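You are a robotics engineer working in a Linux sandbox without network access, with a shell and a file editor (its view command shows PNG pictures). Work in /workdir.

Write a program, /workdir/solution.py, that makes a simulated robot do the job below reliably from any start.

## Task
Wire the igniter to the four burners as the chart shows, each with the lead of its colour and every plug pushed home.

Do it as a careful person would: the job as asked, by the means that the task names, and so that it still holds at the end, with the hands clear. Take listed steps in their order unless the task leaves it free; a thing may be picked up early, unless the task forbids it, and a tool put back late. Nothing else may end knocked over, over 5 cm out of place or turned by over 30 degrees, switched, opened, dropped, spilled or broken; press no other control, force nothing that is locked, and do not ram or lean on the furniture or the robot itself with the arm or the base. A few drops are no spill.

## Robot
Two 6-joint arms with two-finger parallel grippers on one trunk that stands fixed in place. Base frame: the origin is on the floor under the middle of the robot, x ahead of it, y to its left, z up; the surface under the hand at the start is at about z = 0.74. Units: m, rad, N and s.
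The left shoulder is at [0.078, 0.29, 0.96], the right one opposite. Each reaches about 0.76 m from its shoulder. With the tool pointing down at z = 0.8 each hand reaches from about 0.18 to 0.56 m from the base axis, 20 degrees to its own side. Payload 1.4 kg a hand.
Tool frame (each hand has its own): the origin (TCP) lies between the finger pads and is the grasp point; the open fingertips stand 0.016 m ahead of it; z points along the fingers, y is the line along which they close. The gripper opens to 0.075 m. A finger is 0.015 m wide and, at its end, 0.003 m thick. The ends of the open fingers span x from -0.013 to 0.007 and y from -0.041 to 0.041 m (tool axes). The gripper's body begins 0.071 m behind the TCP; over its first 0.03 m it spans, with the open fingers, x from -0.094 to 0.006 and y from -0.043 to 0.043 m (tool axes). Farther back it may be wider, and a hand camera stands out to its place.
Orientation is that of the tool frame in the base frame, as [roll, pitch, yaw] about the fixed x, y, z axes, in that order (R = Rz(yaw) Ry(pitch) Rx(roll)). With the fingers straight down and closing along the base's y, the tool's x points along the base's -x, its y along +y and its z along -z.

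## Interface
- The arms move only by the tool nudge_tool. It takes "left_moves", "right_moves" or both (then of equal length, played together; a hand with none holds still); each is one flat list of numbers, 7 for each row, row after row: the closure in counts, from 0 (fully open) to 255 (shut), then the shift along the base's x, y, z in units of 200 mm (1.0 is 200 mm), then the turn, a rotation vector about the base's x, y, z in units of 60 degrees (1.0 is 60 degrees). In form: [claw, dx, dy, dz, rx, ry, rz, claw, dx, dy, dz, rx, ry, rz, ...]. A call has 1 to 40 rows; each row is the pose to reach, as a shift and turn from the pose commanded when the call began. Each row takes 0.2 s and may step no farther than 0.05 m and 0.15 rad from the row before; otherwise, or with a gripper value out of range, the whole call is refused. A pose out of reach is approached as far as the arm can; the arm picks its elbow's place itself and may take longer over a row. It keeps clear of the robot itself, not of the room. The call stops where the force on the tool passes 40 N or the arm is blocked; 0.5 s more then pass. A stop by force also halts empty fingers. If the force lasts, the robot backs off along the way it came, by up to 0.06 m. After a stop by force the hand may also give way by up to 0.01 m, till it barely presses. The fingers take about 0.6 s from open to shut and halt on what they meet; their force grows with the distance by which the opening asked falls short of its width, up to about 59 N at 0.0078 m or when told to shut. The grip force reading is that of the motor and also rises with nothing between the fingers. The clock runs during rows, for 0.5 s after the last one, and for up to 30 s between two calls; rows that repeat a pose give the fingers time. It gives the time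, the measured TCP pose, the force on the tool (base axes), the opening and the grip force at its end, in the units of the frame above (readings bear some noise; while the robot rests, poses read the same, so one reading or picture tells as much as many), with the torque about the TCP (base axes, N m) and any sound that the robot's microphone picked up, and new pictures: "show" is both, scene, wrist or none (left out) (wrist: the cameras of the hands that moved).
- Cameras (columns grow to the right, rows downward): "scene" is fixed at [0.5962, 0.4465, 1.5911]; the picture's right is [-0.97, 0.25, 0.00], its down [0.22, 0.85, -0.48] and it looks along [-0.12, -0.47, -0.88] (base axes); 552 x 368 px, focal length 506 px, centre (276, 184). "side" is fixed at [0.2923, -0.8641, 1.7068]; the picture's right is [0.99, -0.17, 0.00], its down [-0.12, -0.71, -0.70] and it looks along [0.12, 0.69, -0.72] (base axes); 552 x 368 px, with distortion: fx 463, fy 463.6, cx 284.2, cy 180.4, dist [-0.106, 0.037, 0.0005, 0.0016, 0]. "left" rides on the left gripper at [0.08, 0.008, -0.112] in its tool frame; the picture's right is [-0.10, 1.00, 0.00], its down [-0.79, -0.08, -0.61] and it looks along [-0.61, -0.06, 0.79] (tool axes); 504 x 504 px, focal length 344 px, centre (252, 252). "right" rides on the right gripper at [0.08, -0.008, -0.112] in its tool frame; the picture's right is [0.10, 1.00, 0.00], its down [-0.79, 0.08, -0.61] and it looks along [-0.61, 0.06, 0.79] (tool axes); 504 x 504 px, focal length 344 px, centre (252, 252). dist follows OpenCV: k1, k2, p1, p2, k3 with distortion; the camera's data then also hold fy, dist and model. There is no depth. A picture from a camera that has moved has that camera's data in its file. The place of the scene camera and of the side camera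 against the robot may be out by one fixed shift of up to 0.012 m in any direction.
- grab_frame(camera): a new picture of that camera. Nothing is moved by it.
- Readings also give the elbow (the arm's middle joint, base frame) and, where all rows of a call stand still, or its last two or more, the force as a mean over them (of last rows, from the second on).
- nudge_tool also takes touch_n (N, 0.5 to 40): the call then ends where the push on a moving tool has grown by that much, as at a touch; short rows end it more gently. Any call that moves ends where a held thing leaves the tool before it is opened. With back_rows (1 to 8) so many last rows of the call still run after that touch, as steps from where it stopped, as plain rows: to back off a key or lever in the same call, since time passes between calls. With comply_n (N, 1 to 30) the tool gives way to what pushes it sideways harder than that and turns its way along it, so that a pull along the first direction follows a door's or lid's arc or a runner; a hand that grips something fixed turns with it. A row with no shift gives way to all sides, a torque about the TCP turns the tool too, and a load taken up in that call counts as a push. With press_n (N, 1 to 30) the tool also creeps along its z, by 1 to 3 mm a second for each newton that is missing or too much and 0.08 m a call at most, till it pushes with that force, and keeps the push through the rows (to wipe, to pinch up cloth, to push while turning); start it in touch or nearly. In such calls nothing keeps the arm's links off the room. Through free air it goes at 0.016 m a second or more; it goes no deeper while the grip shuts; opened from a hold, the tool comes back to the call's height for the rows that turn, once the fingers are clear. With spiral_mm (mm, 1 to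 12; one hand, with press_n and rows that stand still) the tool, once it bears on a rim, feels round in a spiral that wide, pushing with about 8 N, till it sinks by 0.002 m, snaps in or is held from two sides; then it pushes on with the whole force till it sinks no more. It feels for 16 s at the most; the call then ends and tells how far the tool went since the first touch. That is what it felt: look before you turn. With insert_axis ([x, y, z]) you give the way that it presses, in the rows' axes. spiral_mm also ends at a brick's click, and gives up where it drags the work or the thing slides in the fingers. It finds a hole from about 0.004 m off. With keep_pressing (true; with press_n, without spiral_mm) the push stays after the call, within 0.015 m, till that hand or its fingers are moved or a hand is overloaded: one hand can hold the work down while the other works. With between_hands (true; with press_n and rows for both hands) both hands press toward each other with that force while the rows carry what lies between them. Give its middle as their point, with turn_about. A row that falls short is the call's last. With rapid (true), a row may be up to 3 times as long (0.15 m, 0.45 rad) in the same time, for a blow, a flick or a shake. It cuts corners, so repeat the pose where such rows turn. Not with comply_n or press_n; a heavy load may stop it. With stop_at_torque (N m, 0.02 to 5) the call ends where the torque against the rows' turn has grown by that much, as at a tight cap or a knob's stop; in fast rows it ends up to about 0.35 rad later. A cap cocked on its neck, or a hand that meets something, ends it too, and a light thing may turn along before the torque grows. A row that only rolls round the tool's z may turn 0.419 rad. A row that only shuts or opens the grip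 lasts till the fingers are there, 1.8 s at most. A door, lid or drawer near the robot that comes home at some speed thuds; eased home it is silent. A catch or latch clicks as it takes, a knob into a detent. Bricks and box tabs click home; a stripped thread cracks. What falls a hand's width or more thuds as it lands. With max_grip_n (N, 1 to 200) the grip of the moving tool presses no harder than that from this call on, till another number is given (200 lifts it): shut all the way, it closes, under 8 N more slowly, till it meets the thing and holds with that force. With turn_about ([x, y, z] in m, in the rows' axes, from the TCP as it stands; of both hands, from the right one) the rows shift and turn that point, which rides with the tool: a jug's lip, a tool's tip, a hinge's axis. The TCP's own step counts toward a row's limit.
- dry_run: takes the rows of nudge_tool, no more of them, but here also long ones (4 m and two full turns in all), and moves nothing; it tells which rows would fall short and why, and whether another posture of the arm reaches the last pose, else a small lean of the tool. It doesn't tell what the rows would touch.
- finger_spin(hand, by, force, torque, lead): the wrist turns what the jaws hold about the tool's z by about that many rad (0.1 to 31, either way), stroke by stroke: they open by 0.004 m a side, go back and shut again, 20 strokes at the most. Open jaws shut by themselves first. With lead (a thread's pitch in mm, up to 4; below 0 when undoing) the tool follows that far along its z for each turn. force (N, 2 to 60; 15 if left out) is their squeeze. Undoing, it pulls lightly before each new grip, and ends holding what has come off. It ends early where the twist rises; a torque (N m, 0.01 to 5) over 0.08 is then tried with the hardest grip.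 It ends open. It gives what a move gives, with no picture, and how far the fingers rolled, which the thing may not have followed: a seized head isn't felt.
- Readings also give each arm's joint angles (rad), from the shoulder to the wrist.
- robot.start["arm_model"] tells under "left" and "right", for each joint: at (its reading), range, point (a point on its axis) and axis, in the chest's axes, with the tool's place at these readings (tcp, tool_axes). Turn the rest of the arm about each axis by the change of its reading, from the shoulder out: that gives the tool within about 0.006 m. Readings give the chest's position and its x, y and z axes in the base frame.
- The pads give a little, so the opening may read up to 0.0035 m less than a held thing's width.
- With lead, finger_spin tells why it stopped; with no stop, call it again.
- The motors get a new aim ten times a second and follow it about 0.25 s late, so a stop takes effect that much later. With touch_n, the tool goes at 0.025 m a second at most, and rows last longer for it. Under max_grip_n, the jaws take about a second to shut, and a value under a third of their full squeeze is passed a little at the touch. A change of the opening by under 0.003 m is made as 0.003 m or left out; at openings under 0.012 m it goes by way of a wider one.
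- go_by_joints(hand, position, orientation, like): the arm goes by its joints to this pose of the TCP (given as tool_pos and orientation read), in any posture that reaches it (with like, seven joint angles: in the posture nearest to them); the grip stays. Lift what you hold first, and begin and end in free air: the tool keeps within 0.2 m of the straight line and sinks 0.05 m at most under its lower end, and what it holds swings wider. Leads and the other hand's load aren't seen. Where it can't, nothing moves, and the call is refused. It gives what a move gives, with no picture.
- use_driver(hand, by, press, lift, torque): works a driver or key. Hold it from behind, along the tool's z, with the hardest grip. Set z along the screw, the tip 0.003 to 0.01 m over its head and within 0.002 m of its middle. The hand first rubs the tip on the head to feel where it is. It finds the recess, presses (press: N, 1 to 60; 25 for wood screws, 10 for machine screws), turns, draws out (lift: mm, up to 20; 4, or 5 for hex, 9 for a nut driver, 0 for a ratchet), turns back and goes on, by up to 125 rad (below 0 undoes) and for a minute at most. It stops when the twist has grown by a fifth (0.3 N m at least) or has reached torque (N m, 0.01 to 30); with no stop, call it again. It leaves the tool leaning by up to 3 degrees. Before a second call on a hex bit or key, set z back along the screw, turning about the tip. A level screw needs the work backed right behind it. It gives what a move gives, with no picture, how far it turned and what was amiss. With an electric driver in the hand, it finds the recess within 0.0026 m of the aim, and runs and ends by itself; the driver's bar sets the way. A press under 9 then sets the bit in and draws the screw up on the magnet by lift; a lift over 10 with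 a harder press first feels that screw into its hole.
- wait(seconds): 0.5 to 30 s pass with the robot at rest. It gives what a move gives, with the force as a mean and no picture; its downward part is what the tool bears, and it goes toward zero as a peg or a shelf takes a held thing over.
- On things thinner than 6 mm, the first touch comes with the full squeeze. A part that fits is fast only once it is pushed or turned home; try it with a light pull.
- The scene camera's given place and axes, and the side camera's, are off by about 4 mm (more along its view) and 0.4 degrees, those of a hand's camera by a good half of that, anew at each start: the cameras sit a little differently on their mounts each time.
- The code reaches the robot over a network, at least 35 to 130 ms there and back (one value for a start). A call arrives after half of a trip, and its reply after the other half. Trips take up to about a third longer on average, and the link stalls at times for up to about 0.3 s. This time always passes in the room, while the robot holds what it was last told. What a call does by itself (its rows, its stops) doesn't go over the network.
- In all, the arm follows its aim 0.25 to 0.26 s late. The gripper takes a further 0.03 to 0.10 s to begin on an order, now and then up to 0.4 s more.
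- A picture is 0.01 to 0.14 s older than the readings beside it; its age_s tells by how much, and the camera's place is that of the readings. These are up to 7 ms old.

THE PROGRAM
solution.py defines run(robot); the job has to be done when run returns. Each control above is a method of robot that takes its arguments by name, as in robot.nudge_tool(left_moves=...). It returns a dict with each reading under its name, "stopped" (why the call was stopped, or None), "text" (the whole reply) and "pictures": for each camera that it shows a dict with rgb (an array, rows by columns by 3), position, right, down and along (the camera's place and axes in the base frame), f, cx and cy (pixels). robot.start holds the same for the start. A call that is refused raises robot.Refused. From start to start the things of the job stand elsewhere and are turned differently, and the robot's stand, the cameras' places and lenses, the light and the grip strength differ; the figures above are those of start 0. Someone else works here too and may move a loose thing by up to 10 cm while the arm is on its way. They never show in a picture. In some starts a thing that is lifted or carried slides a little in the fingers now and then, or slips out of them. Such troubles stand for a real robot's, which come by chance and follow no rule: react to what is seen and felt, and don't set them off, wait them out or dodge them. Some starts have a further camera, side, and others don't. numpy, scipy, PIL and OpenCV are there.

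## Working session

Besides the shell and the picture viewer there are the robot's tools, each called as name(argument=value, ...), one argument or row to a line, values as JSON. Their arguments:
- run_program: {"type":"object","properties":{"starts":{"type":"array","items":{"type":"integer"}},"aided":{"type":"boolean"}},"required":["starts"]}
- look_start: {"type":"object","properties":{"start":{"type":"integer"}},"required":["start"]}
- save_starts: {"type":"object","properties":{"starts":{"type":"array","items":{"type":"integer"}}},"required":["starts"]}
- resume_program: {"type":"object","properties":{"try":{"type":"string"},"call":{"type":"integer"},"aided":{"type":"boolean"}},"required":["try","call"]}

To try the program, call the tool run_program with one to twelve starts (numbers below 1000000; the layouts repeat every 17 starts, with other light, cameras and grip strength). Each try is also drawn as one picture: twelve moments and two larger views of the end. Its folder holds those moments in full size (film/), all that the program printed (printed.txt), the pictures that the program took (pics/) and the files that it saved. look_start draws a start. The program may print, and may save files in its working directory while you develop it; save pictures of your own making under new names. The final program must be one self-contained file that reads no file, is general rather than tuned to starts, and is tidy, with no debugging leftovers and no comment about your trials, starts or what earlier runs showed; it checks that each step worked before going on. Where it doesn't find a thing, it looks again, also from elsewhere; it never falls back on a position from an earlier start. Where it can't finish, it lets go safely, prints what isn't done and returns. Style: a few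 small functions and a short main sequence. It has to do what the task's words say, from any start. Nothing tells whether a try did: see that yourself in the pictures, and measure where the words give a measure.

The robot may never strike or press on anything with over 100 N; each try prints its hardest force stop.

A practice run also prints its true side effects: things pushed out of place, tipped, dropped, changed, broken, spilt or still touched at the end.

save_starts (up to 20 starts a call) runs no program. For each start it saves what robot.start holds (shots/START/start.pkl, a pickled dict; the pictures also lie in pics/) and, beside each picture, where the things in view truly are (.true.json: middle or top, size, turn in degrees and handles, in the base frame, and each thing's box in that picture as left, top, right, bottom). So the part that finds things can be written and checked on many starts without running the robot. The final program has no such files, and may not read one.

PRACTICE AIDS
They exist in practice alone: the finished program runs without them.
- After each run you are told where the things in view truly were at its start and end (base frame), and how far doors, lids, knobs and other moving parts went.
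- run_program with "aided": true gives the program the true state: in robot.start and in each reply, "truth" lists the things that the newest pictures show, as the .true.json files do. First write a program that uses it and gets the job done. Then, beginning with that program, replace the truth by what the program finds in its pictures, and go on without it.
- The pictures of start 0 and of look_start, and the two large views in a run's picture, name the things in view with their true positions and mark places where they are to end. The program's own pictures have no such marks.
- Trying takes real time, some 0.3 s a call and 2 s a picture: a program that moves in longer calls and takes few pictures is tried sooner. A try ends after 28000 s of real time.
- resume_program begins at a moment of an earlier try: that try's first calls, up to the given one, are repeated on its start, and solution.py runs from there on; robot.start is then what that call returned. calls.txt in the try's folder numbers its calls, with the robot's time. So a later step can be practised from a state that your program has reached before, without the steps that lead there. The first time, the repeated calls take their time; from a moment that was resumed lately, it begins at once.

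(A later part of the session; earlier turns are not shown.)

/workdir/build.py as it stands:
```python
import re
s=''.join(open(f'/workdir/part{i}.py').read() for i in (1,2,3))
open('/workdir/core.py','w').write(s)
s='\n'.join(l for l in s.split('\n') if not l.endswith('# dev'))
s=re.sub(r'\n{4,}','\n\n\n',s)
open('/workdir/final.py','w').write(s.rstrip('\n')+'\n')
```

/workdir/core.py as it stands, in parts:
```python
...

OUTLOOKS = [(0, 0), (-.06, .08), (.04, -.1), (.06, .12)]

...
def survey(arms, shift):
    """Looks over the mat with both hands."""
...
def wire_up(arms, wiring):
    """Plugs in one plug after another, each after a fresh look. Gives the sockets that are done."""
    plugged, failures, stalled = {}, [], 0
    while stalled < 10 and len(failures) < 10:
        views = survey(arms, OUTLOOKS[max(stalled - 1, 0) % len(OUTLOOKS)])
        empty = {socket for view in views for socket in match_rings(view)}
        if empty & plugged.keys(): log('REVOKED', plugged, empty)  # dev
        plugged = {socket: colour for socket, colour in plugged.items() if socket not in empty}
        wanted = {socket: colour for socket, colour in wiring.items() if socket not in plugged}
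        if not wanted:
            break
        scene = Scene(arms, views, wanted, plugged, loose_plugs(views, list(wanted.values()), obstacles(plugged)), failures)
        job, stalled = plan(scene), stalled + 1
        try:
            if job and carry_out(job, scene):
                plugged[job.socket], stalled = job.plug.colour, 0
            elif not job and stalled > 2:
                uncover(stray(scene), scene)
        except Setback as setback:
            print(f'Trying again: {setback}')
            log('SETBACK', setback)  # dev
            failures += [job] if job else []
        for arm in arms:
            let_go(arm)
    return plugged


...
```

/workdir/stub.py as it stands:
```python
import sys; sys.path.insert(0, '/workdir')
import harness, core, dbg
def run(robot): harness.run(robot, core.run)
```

View /workdir/v/a.png

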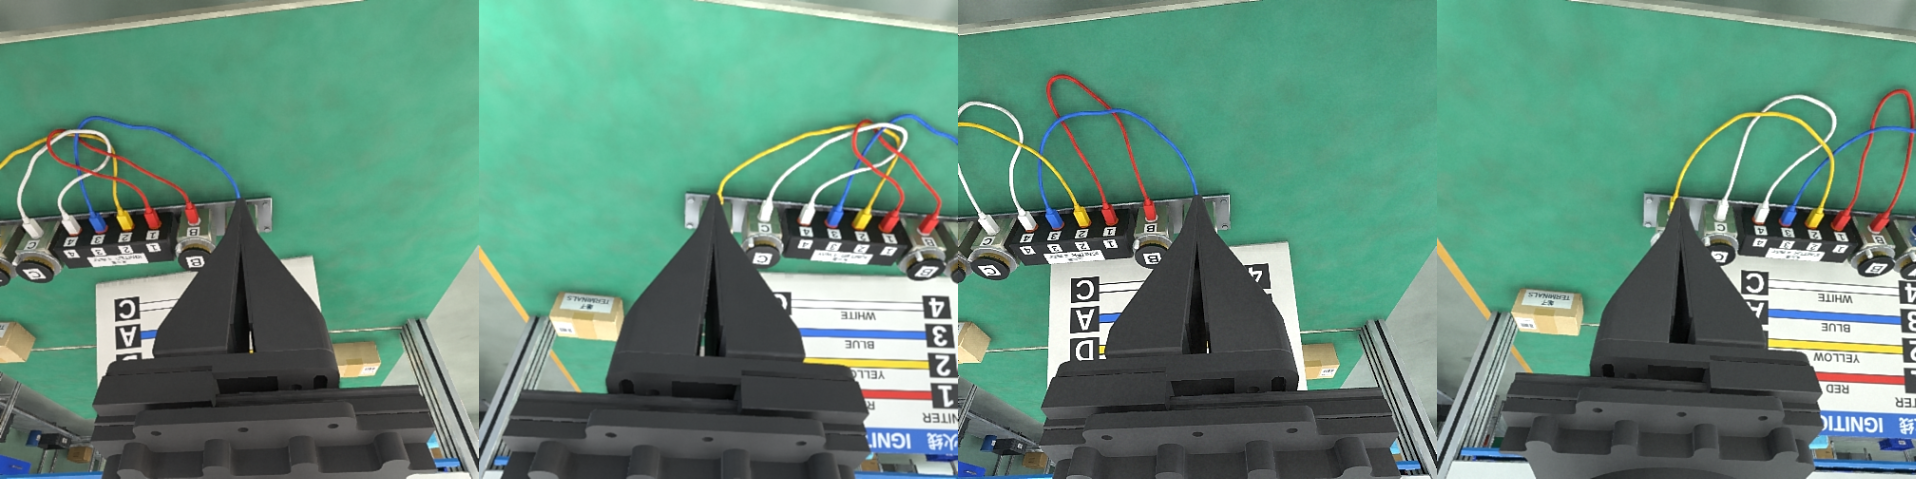

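```bash
cd /workdir; cat > /tmp/p.py <<'E'
s=open('/workdir/part3.py').read()
def rep(a,b):
    global s
    assert s.count(a)==1,a
    s=s.replace(a,b)
rep("OUTLOOKS = [(0, 0), (-.06, .08), (.04, -.1), (.06, .12)]","""# Shifts of the look over the mat, and one that shows the whole row of sockets.
OUTLOOKS = [(0, 0), (-.06, .08), (.04, -.1), (.06, .12)]
OVER_SOCKETS = (.07, -.08)""")
rep("views = survey(arms, OUTLOOKS[max(stalled - 1, 0) % len(OUTLOOKS)])","views = survey(arms, OVER_SOCKETS if plugged == wiring else OUTLOOKS[max(stalled - 1, 0) % len(OUTLOOKS)])")
open('/workdir/part3.py','w').write(s)
E
python /tmp/p.py; python build.py; cp stub.py solution.py; cp core.py old/core_027.py
```

```text
(no output)
```

run_program(
  starts=[60,61,62,63,64,65,66,67,68,69,70,71],
  aided=true,
)

```text
start 60: the program ran to its end; ended at 729 s after 271 calls; force stops 0; side effects: none; picture: runs/027_start60/film.png
truly, at the start (base frame, m): red ignition lead middle [0.427, 0.0, 0.743]; red lead plug middle [0.435, 0.197, 0.746], turned 0.0 degrees; red lead plug middle [0.435, -0.197, 0.746], turned 180.0 degrees; yellow ignition lead middle [0.32, 0.005, 0.743]; yellow lead plug middle [0.332, 0.202, 0.746], turned 0.0 degrees; yellow lead plug middle [0.313, -0.192, 0.746], turned 172.0 degrees; blue ignition lead middle [0.352, -0.058, 0.743]; blue lead plug middle [0.394, 0.135, 0.746], turned -10.0 degrees; blue lead plug middle [0.325, -0.253, 0.746], turned 170.0 degrees; white ignition lead middle [0.46, -0.101, 0.743]; white lead plug middle [0.458, 0.096, 0.746], turned 3.0 degrees; white lead plug middle [0.478, -0.297, 0.746], turned -177.0 degrees
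truly, at the end (base frame, m): red ignition lead middle [0.425, 0.054, 0.758]; red lead plug middle [0.517, 0.118, 0.776], turned -90.0 degrees; red lead plug middle [0.517, 0.06, 0.776], turned -90.0 degrees; yellow ignition lead middle [0.423, -0.078, 0.762]; yellow lead plug middle [0.517, 0.02, 0.776], turned -90.0 degrees; yellow lead plug middle [0.517, -0.186, 0.777], turned -90.0 degrees; blue ignition lead middle [0.423, 0.081, 0.757]; blue lead plug middle [0.517, 0.186, 0.776], turned -90.0 degrees; blue lead plug middle [0.517, -0.02, 0.776], turned -91.0 degrees; white ignition lead middle [0.414, -0.081, 0.757]; white lead plug middle [0.517, -0.06, 0.776], turned -90.0 degrees; white lead plug middle [0.517, -0.118, 0.776], turned -90.0 degrees

start 61: the program ran to its end; ended at 737 s after 280 calls; force stops 0; side effects: none; picture: runs/027_start61/film.png
truly, at the start (base frame, m): red ignition lead middle [0.478, 0.07, 0.743]; red lead plug middle [0.491, 0.267, 0.746], turned -1.0 degrees; red lead plug middle [0.482, -0.126, 0.746], turned 179.0 degrees; yellow ignition lead middle [0.356, 0.115, 0.743]; yellow lead plug middle [0.394, 0.308, 0.746], turned -9.0 degrees; yellow lead plug middle [0.331, -0.081, 0.746], turned 171.0 degrees; blue ignition lead middle [0.376, -0.04, 0.743]; blue lead plug middle [0.341, 0.154, 0.747], turned 14.0 degrees; blue lead plug middle [0.425, -0.23, 0.746], turned -168.0 degrees; white ignition lead middle [0.446, 0.029, 0.743]; white lead plug middle [0.456, 0.225, 0.746], turned -1.0 degrees; white lead plug middle [0.451, -0.168, 0.746], turned 179.0 degrees
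truly, at the end (base frame, m): red ignition lead middle [0.414, 0.081, 0.757]; red lead plug middle [0.517, 0.118, 0.776], turned -90.0 degrees; red lead plug middle [0.517, 0.06, 0.776], turned -90.0 degrees; yellow ignition lead middle [0.423, -0.082, 0.76]; yellow lead plug middle [0.517, 0.02, 0.776], turned -90.0 degrees; yellow lead plug middle [0.517, -0.186, 0.776], turned -90.0 degrees; blue ignition lead middle [0.422, 0.082, 0.762]; blue lead plug middle [0.517, 0.186, 0.776], turned -90.0 degrees; blue lead plug middle [0.517, -0.02, 0.776], turned -90.0 degrees; white ignition lead middle [0.416, -0.072, 0.756]; white lead plug middle [0.517, -0.06, 0.776], turned -90.0 degrees; white lead plug middle [0.517, -0.118, 0.776], turned -91.0 degrees

start 62: the program ran to its end; ended at 714 s after 266 calls; force stops 0; side effects: none; picture: runs/027_start62/film.png
truly, at the start (base frame, m): red ignition lead middle [0.377, 0.1, 0.743]; red lead plug middle [0.385, 0.297, 0.746], turned 0.0 degrees; red lead plug middle [0.385, -0.097, 0.746], turned 180.0 degrees; yellow ignition lead middle [0.281, 0.032, 0.743]; yellow lead plug middle [0.305, 0.227, 0.746], turned -5.0 degrees; yellow lead plug middle [0.272, -0.165, 0.746], turned 175.0 degrees; blue ignition lead middle [0.442, -0.014, 0.743]; blue lead plug middle [0.448, 0.182, 0.746], turned 2.0 degrees; blue lead plug middle [0.465, -0.208, 0.746], turned -173.0 degrees; white ignition lead middle [0.41, 0.114, 0.743]; white lead plug middle [0.437, 0.308, 0.746], turned -10.0 degrees; white lead plug middle [0.416, -0.081, 0.746], turned 180.0 degrees
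truly, at the end (base frame, m): red ignition lead middle [0.372, 0.159, 0.758]; red lead plug middle [0.467, 0.218, 0.776], turned -90.0 degrees; red lead plug middle [0.466, 0.16, 0.776], turned -89.0 degrees; yellow ignition lead middle [0.375, 0.029, 0.761]; yellow lead plug middle [0.467, 0.12, 0.776], turned -90.0 degrees; yellow lead plug middle [0.467, -0.086, 0.775], turned -90.0 degrees; blue ignition lead middle [0.373, 0.179, 0.757]; blue lead plug middle [0.466, 0.286, 0.775], turned -89.0 degrees; blue lead plug middle [0.467, 0.08, 0.776], turned -90.0 degrees; white ignition lead middle [0.371, 0.034, 0.756]; white lead plug middle [0.467, 0.04, 0.776], turned -90.0 degrees; white lead plug middle [0.467, -0.018, 0.776], turned -90.0 degrees

start 63: the program ran to its end; ended at 817 s after 309 calls; force stops 0; side effects: none; picture: runs/027_start63/film.png
truly, at the start (base frame, m): red ignition lead middle [0.496, -0.03, 0.743]; red lead plug middle [0.492, 0.166, 0.746], turned 4.0 degrees; red lead plug middle [0.517, -0.226, 0.746], turned -176.0 degrees; yellow ignition lead middle [0.345, 0.038, 0.743]; yellow lead plug middle [0.348, 0.235, 0.746], turned 2.0 degrees; yellow lead plug middle [0.359, -0.158, 0.746], turned -178.0 degrees; blue ignition lead middle [0.383, -0.039, 0.743]; blue lead plug middle [0.382, 0.158, 0.746], turned 3.0 degrees; blue lead plug middle [0.399, -0.235, 0.746], turned -177.0 degrees; white ignition lead middle [0.453, -0.005, 0.743]; white lead plug middle [0.454, 0.192, 0.746], turned 2.0 degrees; white lead plug middle [0.468, -0.202, 0.746], turned -178.0 degrees
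truly, at the end (base frame, m): red ignition lead middle [0.428, 0.106, 0.763]; red lead plug middle [0.515, 0.168, 0.776], turned 89.0 degrees; red lead plug middle [0.516, 0.11, 0.776], turned -90.0 degrees; yellow ignition lead middle [0.423, -0.039, 0.76]; yellow lead plug middle [0.517, 0.07, 0.776], turned -89.0 degrees; yellow lead plug middle [0.517, -0.136, 0.776], turned -91.0 degrees; blue ignition lead middle [0.425, 0.119, 0.768]; blue lead plug middle [0.515, 0.236, 0.775], turned -90.0 degrees; blue lead plug middle [0.517, 0.03, 0.776], turned -90.0 degrees; white ignition lead middle [0.42, -0.017, 0.761]; white lead plug middle [0.517, -0.01, 0.776], turned -90.0 degrees; white lead plug middle [0.517, -0.068, 0.776], turned -90.0 degrees
Trying again: the plug is no longer there
Trying again: the plug is no longer there
Trying again: the fingers did not close on the plug alone

start 64: the program ran to its end; ended at 703 s after 266 calls; force stops 0; side effects: none; picture: runs/027_start64/film.png
truly, at the start (base frame, m): red ignition lead middle [0.425, 0.072, 0.745]; red lead plug middle [0.37, 0.261, 0.747], turned 25.0 degrees; red lead plug middle [0.464, -0.122, 0.746], turned -177.0 degrees; yellow ignition lead middle [0.344, -0.001, 0.743]; yellow lead plug middle [0.341, 0.196, 0.746], turned 3.0 degrees; yellow lead plug middle [0.363, -0.197, 0.746], turned -177.0 degrees; blue ignition lead middle [0.41, 0.133, 0.743]; blue lead plug middle [0.445, 0.327, 0.746], turned -6.0 degrees; blue lead plug middle [0.393, -0.062, 0.746], turned 172.0 degrees; white ignition lead middle [0.456, -0.016, 0.743]; white lead plug middle [0.495, 0.178, 0.746], turned -10.0 degrees; white lead plug middle [0.419, -0.21, 0.746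], turned 164.0 degrees
truly, at the end (base frame, m): red ignition lead middle [0.414, 0.138, 0.759]; red lead plug middle [0.517, 0.168, 0.776], turned -124.0 degrees; red lead plug middle [0.516, 0.11, 0.777], turned -90.0 degrees; yellow ignition lead middle [0.423, -0.03, 0.76]; yellow lead plug middle [0.517, 0.07, 0.776], turned -90.0 degrees; yellow lead plug middle [0.517, -0.136, 0.776], turned -90.0 degrees; blue ignition lead middle [0.423, 0.131, 0.761]; blue lead plug middle [0.516, 0.236, 0.776], turned -90.0 degrees; blue lead plug middle [0.517, 0.03, 0.776], turned -90.0 degrees; white ignition lead middle [0.427, -0.012, 0.76]; white lead plug middle [0.517, -0.01, 0.776], turned -90.0 degrees; white lead plug middle [0.517, -0.068, 0.776], turned 11.0 degrees

start 65: the program ran to its end; ended at 814 s after 310 calls; force stops 0; side effects: none; picture: runs/027_start65/film.png
truly, at the start (base frame, m): red ignition lead middle [0.351, -0.018, 0.743]; red lead plug middle [0.346, 0.177, 0.746], turned 3.0 degrees; red lead plug middle [0.379, -0.212, 0.746], turned -179.0 degrees; yellow ignition lead middle [0.287, -0.105, 0.743]; yellow lead plug middle [0.318, 0.09, 0.746], turned -7.0 degrees; yellow lead plug middle [0.272, -0.301, 0.746], turned 173.0 degrees; blue ignition lead middle [0.382, 0.042, 0.744]; blue lead plug middle [0.437, 0.232, 0.746], turned -11.0 degrees; blue lead plug middle [0.294, -0.131, 0.747], turned 137.0 degrees; white ignition lead middle [0.426, -0.14, 0.743]; white lead plug middle [0.418, 0.057, 0.746], turned 5.0 degrees; white lead plug middle [0.449, -0.335, 0.746], turned -176.0 degrees
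truly, at the end (base frame, m): red ignition lead middle [0.388, -0.052, 0.759]; red lead plug middle [0.465, 0.017, 0.776], turned -88.0 degrees; red lead plug middle [0.467, -0.04, 0.776], turned -89.0 degrees; yellow ignition lead middle [0.373, -0.184, 0.758]; yellow lead plug middle [0.467, -0.08, 0.776], turned -89.0 degrees; yellow lead plug middle [0.467, -0.286, 0.776], turned -90.0 degrees; blue ignition lead middle [0.375, -0.027, 0.758]; blue lead plug middle [0.467, -0.12, 0.776], turned -90.0 degrees; white ignition lead middle [0.379, -0.153, 0.756]; white lead plug middle [0.466, -0.16, 0.776], turned -91.0 degrees; white lead plug middle [0.467, -0.218, 0.776], turned -91.0 degrees
Trying again: the fingers did not close on the plug alone
Trying again: a pose is out of reach

start 66: the program ran to its end; ended at 676 s after 260 calls; force stops 0; side effects: none; picture: runs/027_start66/film.png
truly, at the start (base frame, m): red ignition lead middle [0.492, -0.216, 0.744]; red lead plug middle [0.504, -0.021, 0.746], turned -3.0 degrees; red lead plug middle [0.519, -0.41, 0.746], turned -169.0 degrees; yellow ignition lead middle [0.335, -0.07, 0.743]; yellow lead plug middle [0.363, 0.125, 0.746], turned -3.0 degrees; yellow lead plug middle [0.322, -0.265, 0.746], turned 174.0 degrees; blue ignition lead middle [0.372, -0.162, 0.743]; blue lead plug middle [0.331, 0.031, 0.747], turned 19.0 degrees; blue lead plug middle [0.418, -0.354, 0.746], turned -167.0 degrees; white ignition lead middle [0.491, -0.061, 0.743]; white lead plug middle [0.496, 0.136, 0.746], turned 0.0 degrees; white lead plug middle [0.508, -0.257, 0.746], turned -177.0 degrees
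truly, at the end (base frame, m): red ignition lead middle [0.453, -0.013, 0.77]; red lead plug middle [0.516, 0.018, 0.777], turned -164.0 degrees; red lead plug middle [0.516, -0.039, 0.776], turned -93.0 degrees; yellow ignition lead middle [0.424, -0.181, 0.758]; yellow lead plug middle [0.517, -0.08, 0.776], turned -90.0 degrees; yellow lead plug middle [0.517, -0.286, 0.776], turned -90.0 degrees; blue ignition lead middle [0.422, -0.019, 0.764]; blue lead plug middle [0.517, 0.086, 0.776], turned -90.0 degrees; blue lead plug middle [0.517, -0.12, 0.776], turned -90.0 degrees; white ignition lead middle [0.453, -0.136, 0.761]; white lead plug middle [0.517, -0.16, 0.776], turned -91.0 degrees; white lead plug middle [0.517, -0.218, 0.776], turned 90.0 degrees

start 67: the program ran to its end; ended at 1553 s after 607 calls; force stops 0; side effects: none; picture: runs/027_start67/film.png
truly, at the start (base frame, m): red ignition lead middle [0.418, 0.004, 0.744]; red lead plug middle [0.411, 0.201, 0.747], turned 6.0 degrees; red lead plug middle [0.434, -0.193, 0.746], turned -179.0 degrees; yellow ignition lead middle [0.438, 0.112, 0.744]; yellow lead plug middle [0.419, 0.305, 0.746], turned 10.0 degrees; yellow lead plug middle [0.494, -0.074, 0.746], turned -160.0 degrees; blue ignition lead middle [0.386, 0.038, 0.743]; blue lead plug middle [0.395, 0.234, 0.746], turned 0.0 degrees; blue lead plug middle [0.393, -0.159, 0.746], turned 180.0 degrees; white ignition lead middle [0.453, -0.072, 0.743]; white lead plug middle [0.488, 0.115, 0.746], turned -19.0 degrees; white lead plug middle [0.479, -0.263, 0.746], turned -174.0 degrees
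truly, at the end (base frame, m): red ignition lead middle [0.452, 0.066, 0.766]; red lead plug middle [0.516, 0.119, 0.776], turned -94.0 degrees; red lead plug middle [0.517, 0.06, 0.776], turned -89.0 degrees; yellow ignition lead middle [0.455, -0.052, 0.774]; yellow lead plug middle [0.517, 0.02, 0.775], turned -90.0 degrees; yellow lead plug middle [0.516, -0.185, 0.776], turned -95.0 degrees; blue ignition lead middle [0.448, 0.08, 0.77]; blue lead plug middle [0.516, 0.186, 0.776], turned -92.0 degrees; blue lead plug middle [0.514, -0.003, 0.763], turned -125.0 degrees; white ignition lead middle [0.443, -0.042, 0.762]; white lead plug middle [0.517, -0.06, 0.776], turned -90.0 degrees; white lead plug middle [0.517, -0.118, 0.776], turned -91.0 degrees
Trying again: a pose is out of reach
Trying again: a pose is out of reach
Trying again: the plug does not go home
Trying again: the fingers did not close on the cable alone
Trying again: no part of its cable is free
Trying again: the fingers did not close on the plug alone
Trying again: the fingers did not close on the plug alone
Trying again: the fingers did not close on the plug alone
Trying again: no part of its cable is free
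Trying again: no part of its cable is free
Trying again: the fingers did not close on the cable alone
Trying again: no part of its cable is free
Trying again: the fingers did not close on the cable alone
Trying again: the fingers did not close on the cable alone
Trying again: no part of its cable is free
Not done: socket 5 from the left has no blue plug

start 68: the program ran to its end; ended at 777 s after 288 calls; force stops 0; side effects: none; picture: runs/027_start68/film.png
truly, at the start (base frame, m): red ignition lead middle [0.377, 0.01, 0.743]; red lead plug middle [0.379, 0.207, 0.746], turned 2.0 degrees; red lead plug middle [0.391, -0.186, 0.746], turned -178.0 degrees; yellow ignition lead middle [0.337, -0.075, 0.743]; yellow lead plug middle [0.296, 0.117, 0.746], turned 14.0 degrees; yellow lead plug middle [0.394, -0.264, 0.746], turned -166.0 degrees; blue ignition lead middle [0.322, 0.09, 0.744]; blue lead plug middle [0.333, 0.287, 0.746], turned -2.0 degrees; blue lead plug middle [0.292, -0.103, 0.747], turned 156.0 degrees; white ignition lead middle [0.431, 0.039, 0.743]; white lead plug middle [0.45, 0.235, 0.746], turned -3.0 degrees; white lead plug middle [0.428, -0.158, 0.746], turned 177.0 degrees
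truly, at the end (base frame, m): red ignition lead middle [0.376, 0.05, 0.763]; red lead plug middle [0.467, 0.118, 0.776], turned -89.0 degrees; red lead plug middle [0.466, 0.059, 0.776], turned -87.0 degrees; yellow ignition lead middle [0.373, -0.078, 0.761]; yellow lead plug middle [0.467, 0.02, 0.776], turned -90.0 degrees; yellow lead plug middle [0.466, -0.186, 0.776], turned -90.0 degrees; blue ignition lead middle [0.372, 0.083, 0.763]; blue lead plug middle [0.466, 0.186, 0.775], turned -90.0 degrees; blue lead plug middle [0.467, -0.02, 0.776], turned -90.0 degrees; white ignition lead middle [0.369, -0.063, 0.759]; white lead plug middle [0.467, -0.06, 0.776], turned -90.0 degrees; white lead plug middle [0.466, -0.118, 0.775], turned -12.0 degrees

start 69: the program ran to its end; ended at 708 s after 265 calls; force stops 0; side effects: none; picture: runs/027_start69/film.png
truly, at the start (base frame, m): red ignition lead middle [0.43, 0.0, 0.743]; red lead plug middle [0.45, 0.196, 0.746], turned -6.0 degrees; red lead plug middle [0.435, -0.196, 0.746], turned -180.0 degrees; yellow ignition lead middle [0.323, 0.025, 0.743]; yellow lead plug middle [0.329, 0.221, 0.746], turned 1.0 degrees; yellow lead plug middle [0.333, -0.172, 0.746], turned -180.0 degrees; blue ignition lead middle [0.411, 0.084, 0.743]; blue lead plug middle [0.449, 0.277, 0.746], turned -9.0 degrees; blue lead plug middle [0.389, -0.112, 0.746], turned 171.0 degrees; white ignition lead middle [0.475, 0.05, 0.743]; white lead plug middle [0.49, 0.246, 0.746], turned -2.0 degrees; white lead plug middle [0.475, -0.147, 0.746], turned 178.0 degrees
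truly, at the end (base frame, m): red ignition lead middle [0.415, 0.074, 0.759]; red lead plug middle [0.517, 0.118, 0.776], turned 8.0 degrees; red lead plug middle [0.517, 0.06, 0.776], turned -90.0 degrees; yellow ignition lead middle [0.422, -0.081, 0.773]; yellow lead plug middle [0.517, 0.02, 0.776], turned -90.0 degrees; yellow lead plug middle [0.517, -0.186, 0.776], turned -90.0 degrees; blue ignition lead middle [0.422, 0.083, 0.763]; blue lead plug middle [0.517, 0.186, 0.776], turned -90.0 degrees; blue lead plug middle [0.517, -0.02, 0.776], turned -90.0 degrees; white ignition lead middle [0.418, -0.064, 0.765]; white lead plug middle [0.517, -0.06, 0.776], turned -90.0 degrees; white lead plug middle [0.517, -0.118, 0.776], turned 90.0 degrees

start 70: the program ran to its end; ended at 680 s after 261 calls; force stops 0; side effects: none; picture: runs/027_start70/film.png
truly, at the start (base frame, m): red ignition lead middle [0.502, 0.01, 0.743]; red lead plug middle [0.492, 0.207, 0.746], turned 6.0 degrees; red lead plug middle [0.527, -0.185, 0.746], turned -171.0 degrees; yellow ignition lead middle [0.358, 0.187, 0.743]; yellow lead plug middle [0.368, 0.384, 0.746], turned -1.0 degrees; yellow lead plug middle [0.364, -0.01, 0.746], turned 179.0 degrees; blue ignition lead middle [0.406, 0.129, 0.743]; blue lead plug middle [0.411, 0.325, 0.746], turned 1.0 degrees; blue lead plug middle [0.417, -0.068, 0.746], turned -179.0 degrees; white ignition lead middle [0.468, 0.168, 0.743]; white lead plug middle [0.468, 0.365, 0.746], turned 3.0 degrees; white lead plug middle [0.485, -0.028, 0.746], turned -177.0 degrees
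truly, at the end (base frame, m): red ignition lead middle [0.435, 0.143, 0.763]; red lead plug middle [0.517, 0.218, 0.776], turned 91.0 degrees; red lead plug middle [0.516, 0.16, 0.776], turned -89.0 degrees; yellow ignition lead middle [0.422, 0.02, 0.771]; yellow lead plug middle [0.517, 0.12, 0.776], turned -90.0 degrees; yellow lead plug middle [0.517, -0.086, 0.776], turned -90.0 degrees; blue ignition lead middle [0.421, 0.184, 0.768]; blue lead plug middle [0.516, 0.286, 0.776], turned -90.0 degrees; blue lead plug middle [0.516, 0.081, 0.776], turned -92.0 degrees; white ignition lead middle [0.444, 0.066, 0.764]; white lead plug middle [0.517, 0.04, 0.776], turned -91.0 degrees; white lead plug middle [0.516, -0.017, 0.777], turned 89.0 degrees

start 71: the program ran to its end; ended at 734 s after 276 calls; force stops 0; side effects: none; picture: runs/027_start71/film.png
truly, at the start (base frame, m): red ignition lead middle [0.36, -0.118, 0.743]; red lead plug middle [0.372, 0.078, 0.746], turned -1.0 degrees; red lead plug middle [0.364, -0.315, 0.746], turned 179.0 degrees; yellow ignition lead middle [0.265, -0.106, 0.743]; yellow lead plug middle [0.265, 0.09, 0.746], turned 2.0 degrees; yellow lead plug middle [0.28, -0.303, 0.746], turned -178.0 degrees; blue ignition lead middle [0.442, 0.052, 0.743]; blue lead plug middle [0.451, 0.247, 0.746], turned -2.0 degrees; blue lead plug middle [0.45, -0.144, 0.746], turned 174.0 degrees; white ignition lead middle [0.43, -0.127, 0.744]; white lead plug middle [0.447, 0.067, 0.747], turned 3.0 degrees; white lead plug middle [0.431, -0.323, 0.746], turned -177.0 degrees
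truly, at the end (base frame, m): red ignition lead middle [0.371, 0.007, 0.763]; red lead plug middle [0.467, 0.068, 0.776], turned -90.0 degrees; red lead plug middle [0.467, 0.01, 0.776], turned -89.0 degrees; yellow ignition lead middle [0.374, -0.133, 0.757]; yellow lead plug middle [0.467, -0.03, 0.776], turned -90.0 degrees; yellow lead plug middle [0.467, -0.236, 0.776], turned -90.0 degrees; blue ignition lead middle [0.398, 0.038, 0.756]; blue lead plug middle [0.467, 0.136, 0.776], turned -56.0 degrees; blue lead plug middle [0.466, -0.07, 0.776], turned -89.0 degrees; white ignition lead middle [0.371, -0.112, 0.762]; white lead plug middle [0.467, -0.11, 0.776], turned -90.0 degrees; white lead plug middle [0.467, -0.168, 0.776], turned -16.0 degrees
```

```bash
cd /workdir; sed -n '/^survey/,$p' runs/027_start67/log.txt | grep -v "calibrate\|options\|heard: snap" | cut -c1-175 | head -175
```

```text
survey 39 b(-136,-159,-90) 0.87 b(-133,235,90) 0.81 r(-95,-193,-90) 0.83 r(-117,201,102) 0.62 w(-42,115,74) 0.81 w(-51,-263,-87) 0.76 y(-109,306,101) 0.84 y(-37,-73,-71) 1.01 
JOB right white (-51.2,-263.5,-29.2|y-87 p4 r10) (35, 0, 0) 6
  above (-51.9,-265.2,-31.0|y-85 p3 r-3) 0.87 0.0
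  style (41, 0, 0)
  near (-52.2,-266.2,-29.1|y-84 p1 r-2) 0.91
  off [ 0.3  0.  -0.6  0.7  0.3  0.2]
  width 0.0118
  hold 49 (1.1,0.3,0.8|y0 p-1 r1) 0.64 w 0.0118 [([492, 124, 746], -22.0, 90), ([476, -149, 815], -91.0, 91)]
  resync [-0.8 -0.7 -2.4 -3.1  4.8  1.8]
  resync [0.7 0.3 2.  0.6 1.8 0.1]
  hold 53 (1.6,0.3,0.7|y0 p1 r1) 0.63 w 0.0118 [([492, 124, 746], -20.0, 90), ([494, -119, 775], -91.0, 92)]
  aimed (-27.8,0.4,0.9|y-0 p0 r0)
  light -3.0 (-16.0,-0.8,-0.3|y-0 p1 r-0) [-4.3, 0.1, 0.0]
  push 20 2.8 snap
  push -6 2.5 snap
  push 12 2.8 snap
survey 69 b(-135,-159,-89) 0.81 b(-133,235,89) 0.81 r(-96,-191,-78) 0.82 r(-117,201,94) 0.60 w(-38,125,73) 0.80 y(-109,307,102) 0.84 y(-35,-76,-71) 1.00 
JOB left yellow (-109.0,306.6,-29.2|y102 p4 r-2) (41, 0, -12) 3
  above (-111.7,313.0,-32.3|y99 p-1 r3) 0.81 0.03
  style (41, 0, -12)
  near (-110.8,312.5,-28.3|y100 p2 r2) 0.99
  off [ 0.5 -0.4 -0.  -2.8 -4.4 -5.6]
  width 0.0118
  hold 79 (-0.9,-0.1,0.9|y1 p1 r1) 0.57 w 0.0118 [([475, 51, 815], -89.0, 92), ([496, -98, 747], 144.0, 89)]
  resync [-1.   1.1 -1.9  3.7  5.4 -0.4]
  hold 82 (-1.0,-0.2,0.9|y0 p1 r1) 0.5 w 0.0118 [([494, 20, 777], -90.0, 91), ([497, -94, 746], -102.0, 90)]
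  aimed (-27.6,-1.7,0.5|y0 p0 r-0)
  light -2.9 (-15.9,1.3,-0.5|y0 p0 r0) [-4.5, 0.8, -0.8]
  push 20 2.0 snap
  push -6 1.0 snap
  push 12 1.3 snap
survey 98 b(-136,-158,-91) 0.84 b(-133,235,90) 0.76 r(-96,-190,-78) 0.84 r(-117,201,93) 0.77 w(-37,127,57) 0.87 y(-35,-95,-12) 0.88 
JOB left blue (-132.8,235.1,-29.8|y90 p-1 r-5) (41, 0, -12) 0
  above (-134.6,241.4,-31.6|y90 p1 r1) 0.82 0.04
  style (41, 0, -12)
  near (-134.1,242.3,-27.7|y91 p1 r4) 0.81
  off [ 1.4 -1.6  1.1  5.7 -7.1 -1.8]
  width 0.0118
  hold 108 (-0.8,-0.4,-0.2|y1 p0 r0) 0.61 w 0.0118 [([472, 215, 815], -89.0, 92), ([388, -104, 746], -176.0, 90)]
  resync [-0.  -1.9  1.2 -1.4 -2.3 -0.8]
  hold 111 (-1.1,-0.3,-0.3|y0 p2 r0) 0.57 w 0.0118 [([494, 188, 777], -90.0, 91), ([388, -104, 746], -176.0, 90)]
  aimed (-28.3,1.0,-1.0|y-0 p-0 r0)
  light -2.2 (-15.2,1.2,-0.3|y0 p1 r-0) [-5.0, -1.1, -0.2]
  push 20 2.1 snap
  push -6 2.2 snap
  push 12 2.7 snap
survey 127 b(-141,-103,-86) 0.80 r(-96,-191,-78) 0.85 r(-115,201,91) 0.78 w(-38,129,46) 1.03 y(-35,-95,-13) 0.85 
JOB left red (-95.5,-190.7,-30.5|y-78 p-4 r5) (41, 0, 0) 2
  above (-98.1,-193.6,-29.8|y-80 p1 r2) 0.86 0.04
  style (41, 0, 0)
  near (-98.1,-193.7,-28.1|y-80 p0 r-1) 0.84
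  off [ 1.1  1.2 -0.1 -2.6  1.8  2.9]
  width 0.0118
  hold 137 (0.1,-0.2,0.9|y0 p-0 r-0) 0.49 w 0.0118 [([400, 190, 746], 125.0, 90), ([473, 89, 814], -90.0, 92)]
  resync [ 2.   0.7  0.7 -2.8 -3.5 -0.2]
  resync [-1.6  1.1 -1.5  2.4  1.4  2.4]
  hold 141 (-0.8,-0.2,1.4|y0 p2 r0) 0.48 w 0.0117 [([412, 188, 746], -21.0, 90), ([494, 59, 777], -90.0, 92)]
  aimed (-28.8,-0.2,1.3|y-0 p0 r-0)
  light -3.6 (-16.6,1.3,0.8|y0 p0 r0) [-3.6, -0.5, -0.5]
  push 20 2.1 snap
  push -6 1.2 snap
  push 12 1.7 snap
survey 157 b(-141,-103,-87) 0.82 r(-116,189,70) 0.83 w(-38,129,44) 1.03 y(-41,-94,-18) 0.92 
JOB left blue (-141.2,-103.0,-29.2|y-87 p0 r7) (41, 0, 0) 4
  above (-144.0,-111.9,-31.7|y-88 p-3 r-9) 0.75 0.01
  style (41, 0, 0)
  near (-143.4,-111.4,-28.4|y-84 p3 r-1) 0.69
  off [  3.8  -3.2   3.6 -11.9 -10.3  -0.6]
  width 0.0118
  hold 167 (-3.7,-0.4,-2.5|y1 p0 r1) 0.64 w 0.0118 [([516, 186, 776], -90.0, 91), ([464, 5, 813], -91.0, 89)]
  hold 169 (-4.6,-0.3,-2.2|y1 p-0 r1) 0.69 w 0.0118 [([516, 186, 776], -90.0, 91), ([489, -20, 777], -91.0, 89)]
  aimed (-28.8,-1.5,0.1|y0 p0 r0)
  light -0.7 (-13.7,1.4,-0.6|y0 p0 r0) [-1.7, -0.7, -1.5]
  push 20 3.8 snap
  push -6 3.9 snap
  push 12 3.9 snap
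survey 185 r(-101,204,62) 0.88 w(-36,135,45) 1.05 y(-19,-53,-74) 0.73 
JOB left yellow (-19.3,-53.2,-26.6|y-74 p3 r1) (25, 15, 0) None
  above (-21.2,-55.2,-28.8|y-47 p-1 r-7) 1.05 0.01
  style (25, 25, 0)
  near (-20.0,-56.0,-27.3|y-50 p-16 r-9) 1.02
SETBACK a pose is out of reach
survey 198 r(-101,204,63) 0.88 w(-36,134,45) 1.05 y(-20,-53,-73) 0.72 
JOB left yellow (-19.6,-53.5,-26.9|y-73 p4 r0) (25, 15, 0) None
  above (-21.7,-56.3,-29.6|y-46 p-1 r-6) 1.03 0.0
  style (35, 25, 0)
  near (-19.1,-56.2,-26.8|y-50 p-16 r-9) 1.12
  off [ 1.2 -3.3  4.2 -7.6 -0.1 -0.6]
  off2 [-1.1  1.3 -1.3 -4.5 -1.4 -3.7]
  width 0.0122
SETBACK a pose is out of reach
survey 216 r(-88,194,60) 0.81 w(-33,134,35) 0.99 y(-80,-58,-86) 0.83 
JOB right white (-33.0,133.6,-31.5|y35 p-5 r8) (41, -10, 0) 5
  above (-35.9,134.8,-30.1|y45 p0 r-1) 0.87 0.0
  style (41, 0, 0)
  near (-35.1,134.1,-30.0|y44 p0 r0) 0.7
  off [-0.   0.   0.7  5.4 -1.9 -0.7]
  width 0.0118
  hold 226 (1.0,0.3,-0.5|y-0 p-0 r1) 0.67 w 0.0118 [([473, -86, 814], -90.0, 91), ([517, -118, 775], -90.0, 92)]
  hold 228 (1.2,0.3,-0.6|y-0 p-0 r1) 0.9 w 0.0118 [([495, -59, 775], -90.0, 91), ([517, -118, 775], -90.0, 92)]
  resync [ 1.1  1.2  1.2  2.9 -5.3 -0.8]
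  aimed (-28.7,0.0,-1.2|y-0 p0 r0)
  light -3.3 (-16.3,-1.2,-0.1|y-0 p1 r0) [-3.5, 0.6, -1.1]
  push 20 2.3 snap
  push -6 1.5 snap
  push 12 2.2 snap
survey 245 r(-88,189,62) 0.81 y(-46,-49,-75) 0.59 
JOB right red (-88.3,189.5,-29.9|y62 p-2 r-12) (41, 0, 0) 1
  above (-88.4,192.5,-31.7|y63 p-1 r-9) 0.68 0.04
  style (41, 0, 0)
  near (-88.2,194.6,-29.6|y62 p2 r-6) 0.64
  off [-0.5 -1.4  2.   3.4 -3.5 -0.7]
  width 0.0118
  hold 255 (1.2,0.7,2.0|y0 p1 r1) 0.45 w 0.0117 [([484, 92, 814], -89.0, 97), ([517, 60, 776], -90.0, 90)]
  resync [-4.1 -1.8 -4.  -5.3  6.4 -0. ]
  resync [ 2.1  0.1  2.  -0.1  1.6  3.4]
  hold 259 (1.6,-0.2,0.8|y0 p3 r1) 0.4 w 0.0117 [([504, 117, 770], -90.0, 94), ([517, 60, 776], -90.0, 90)]
  resync [-2.  -1.1  0.8 -3.   0.2 -0.9]
  resync [ -1.   -1.4   1.  -11.6   5.4   1.4]
  aimed (-29.1,-1.1,0.8|y-0 p-0 r-0)
  light -11.9 (-24.9,-2.6,0.1|y0 p-1 r-1) [-8.6, -2.7, 1.8]
  push 20 -10.2 
  hold 269 (1.4,0.2,1.9|y-0 p1 r1) 0.42 w 0.0117 [([490, 148, 811], -90.0, 97), ([517, 60, 776], -89.0, 90)]
  resync [ 0.5  4.  -3.2 14.5 -5.9  1.2]
  resync [ 2.7  0.2  1.6  6.1 -2.8 -3.9]
  hold 273 (0.8,0.7,2.0|y1 p1 r1) 0.35 w 0.0117 [([504, 118, 771], -89.0, 95), ([517, 60, 776], -89.0, 90)]
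  resync [-2.2 -0.3  2.7 -4.1  0.9  5.3]
  resync [-1.7 -0.2  2.  -7.2 -0.   2.7]
  aimed (-29.3,-0.1,0.2|y0 p-0 r-0)
  light -12.3 (-25.3,-1.5,-1.9|y0 p-1 r-1) [-4.5, 4.9, 3.0]
  push 20 -13.0 
  [281] t=752.4 heard: pop
  hold 283 (0.0,0.9,4.2|y0 p8 r1) 0.49 w 0.0118 [([487, 90, 804], -91.0, 105), ([517, 60, 776], -89.0, 90)]
  resync [ 1.3 -1.5 -4.1  3.1  7.4 -5.6]
  resync [ 1.3  1.8  1.4  6.  -6.6  1.7]
  hold 287 (1.5,1.0,5.4|y0 p2 r0) 0.45 w 0.0118 [([507, 120, 774], -91.0, 99), ([517, 60, 776], -89.0, 90)]
  resync [ -1.6  -2.   -7.4 -10.7  11.3  -0.4]
  aimed (-29.0,-0.2,0.8|y-0 p0 r0)
  light -11.9 (-24.9,-0.6,0.8|y0 p-1 r-1) [-4.9, 0.7, 0.6]
  push 20 -12.4 
SETBACK the plug does not go home
survey 305 r(-96,218,60) 0.78 y(-36,-26,-74) 0.74 
JOB right red (-96.4,218.1,-30.0|y60 p-0 r-24) (41, -10, 0) 1
  resync [ 4.  -0.6  3.9 15.6  1.4 -8.1]
  above (-98.8,220.7,-29.7|y60 p2 r-22) 0.83 0.03
  style (41, 0, 0)
  near (-98.1,222.4,-27.9|y60 p1 r-25) 0.61
  off [0.  1.3 3.2 5.5 0.2 3.1]
  width 0.0117
  hold 316 (-2.5,0.6,-5.0|y-1 p0 r0) 0.71 w 0.0117 [([468, 94, 814], -89.0, 90), ([517, 60, 776], -89.0, 90)]
  resync [ 0.1  2.6  4.1  1.6 -4.3  0.7]
  hold 319 (-3.5,0.6,-5.0|y-1 p2 r0) 0.68 w 0.0117 [([492, 117, 775], -89.0, 89), ([517, 60, 776], -89.0, 90)]
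  resync [-0.9 -1.6 -2.8 -4.   2.8  3.3]
  resync [-1.2 -0.7 -3.2 -4.   2.8  3.3]
  aimed (-26.9,0.9,4.3|y-0 p0 r0)
  light -1.0 (-14.0,-1.1,0.4|y-1 p0 r-0) [-4.1, 1.0, -0.4]
  push 20 2.8 snap
  push -6 2.5 snap
  push 12 3.6 snap
survey 337 y(-34,-21,-44) 0.63 
survey 343 y(-34,-21,-44) 0.58 
REVOKED {6: 'white', 3: 'yellow', 0: 'blue', 2: 'red', 4: 'blue', 5: 'white', 1: 'red'} {0, 7}
survey 349 b(-28,213,44) 0.62 y(-32,-24,-60) 0.51 
JOB left blue (-27.9,213.0,-29.3|y44 p2 r-6) (41, -10, 0) 0
  above (-24.2,216.6,-28.5|y40 p-0 r-1) 0.7 0.03
  style (41, -10, 0)
  near (-22.6,217.1,-29.2|y41 p-2 r0) 0.75
  off [ 0.2 -1.5  1.3  2.6 -2.8  0.9]
  width 0.012
  hold 359 (-0.6,0.2,1.0|y0 p0 r0) 0.47 w 0.0118 [([476, 210, 816], -89.0, 93), ([516, -20, 776], -90.0, 91)]
  hold 361 (1.1,0.3,0.5|y-0 p1 r0) 0.5 w 0.0118 [([497, 186, 775], -90.0, 93), ([516, -20, 776], -90.0, 91)]
  aimed (-29.2,-0.6,0.6|y0 p-0 r0)
  light -4.9 (-17.9,1.1,0.0|y0 p-0 r0) [-4.4, 0.0, -0.8]
  push 20 0.2 snap
  push -6 0.3 snap
```

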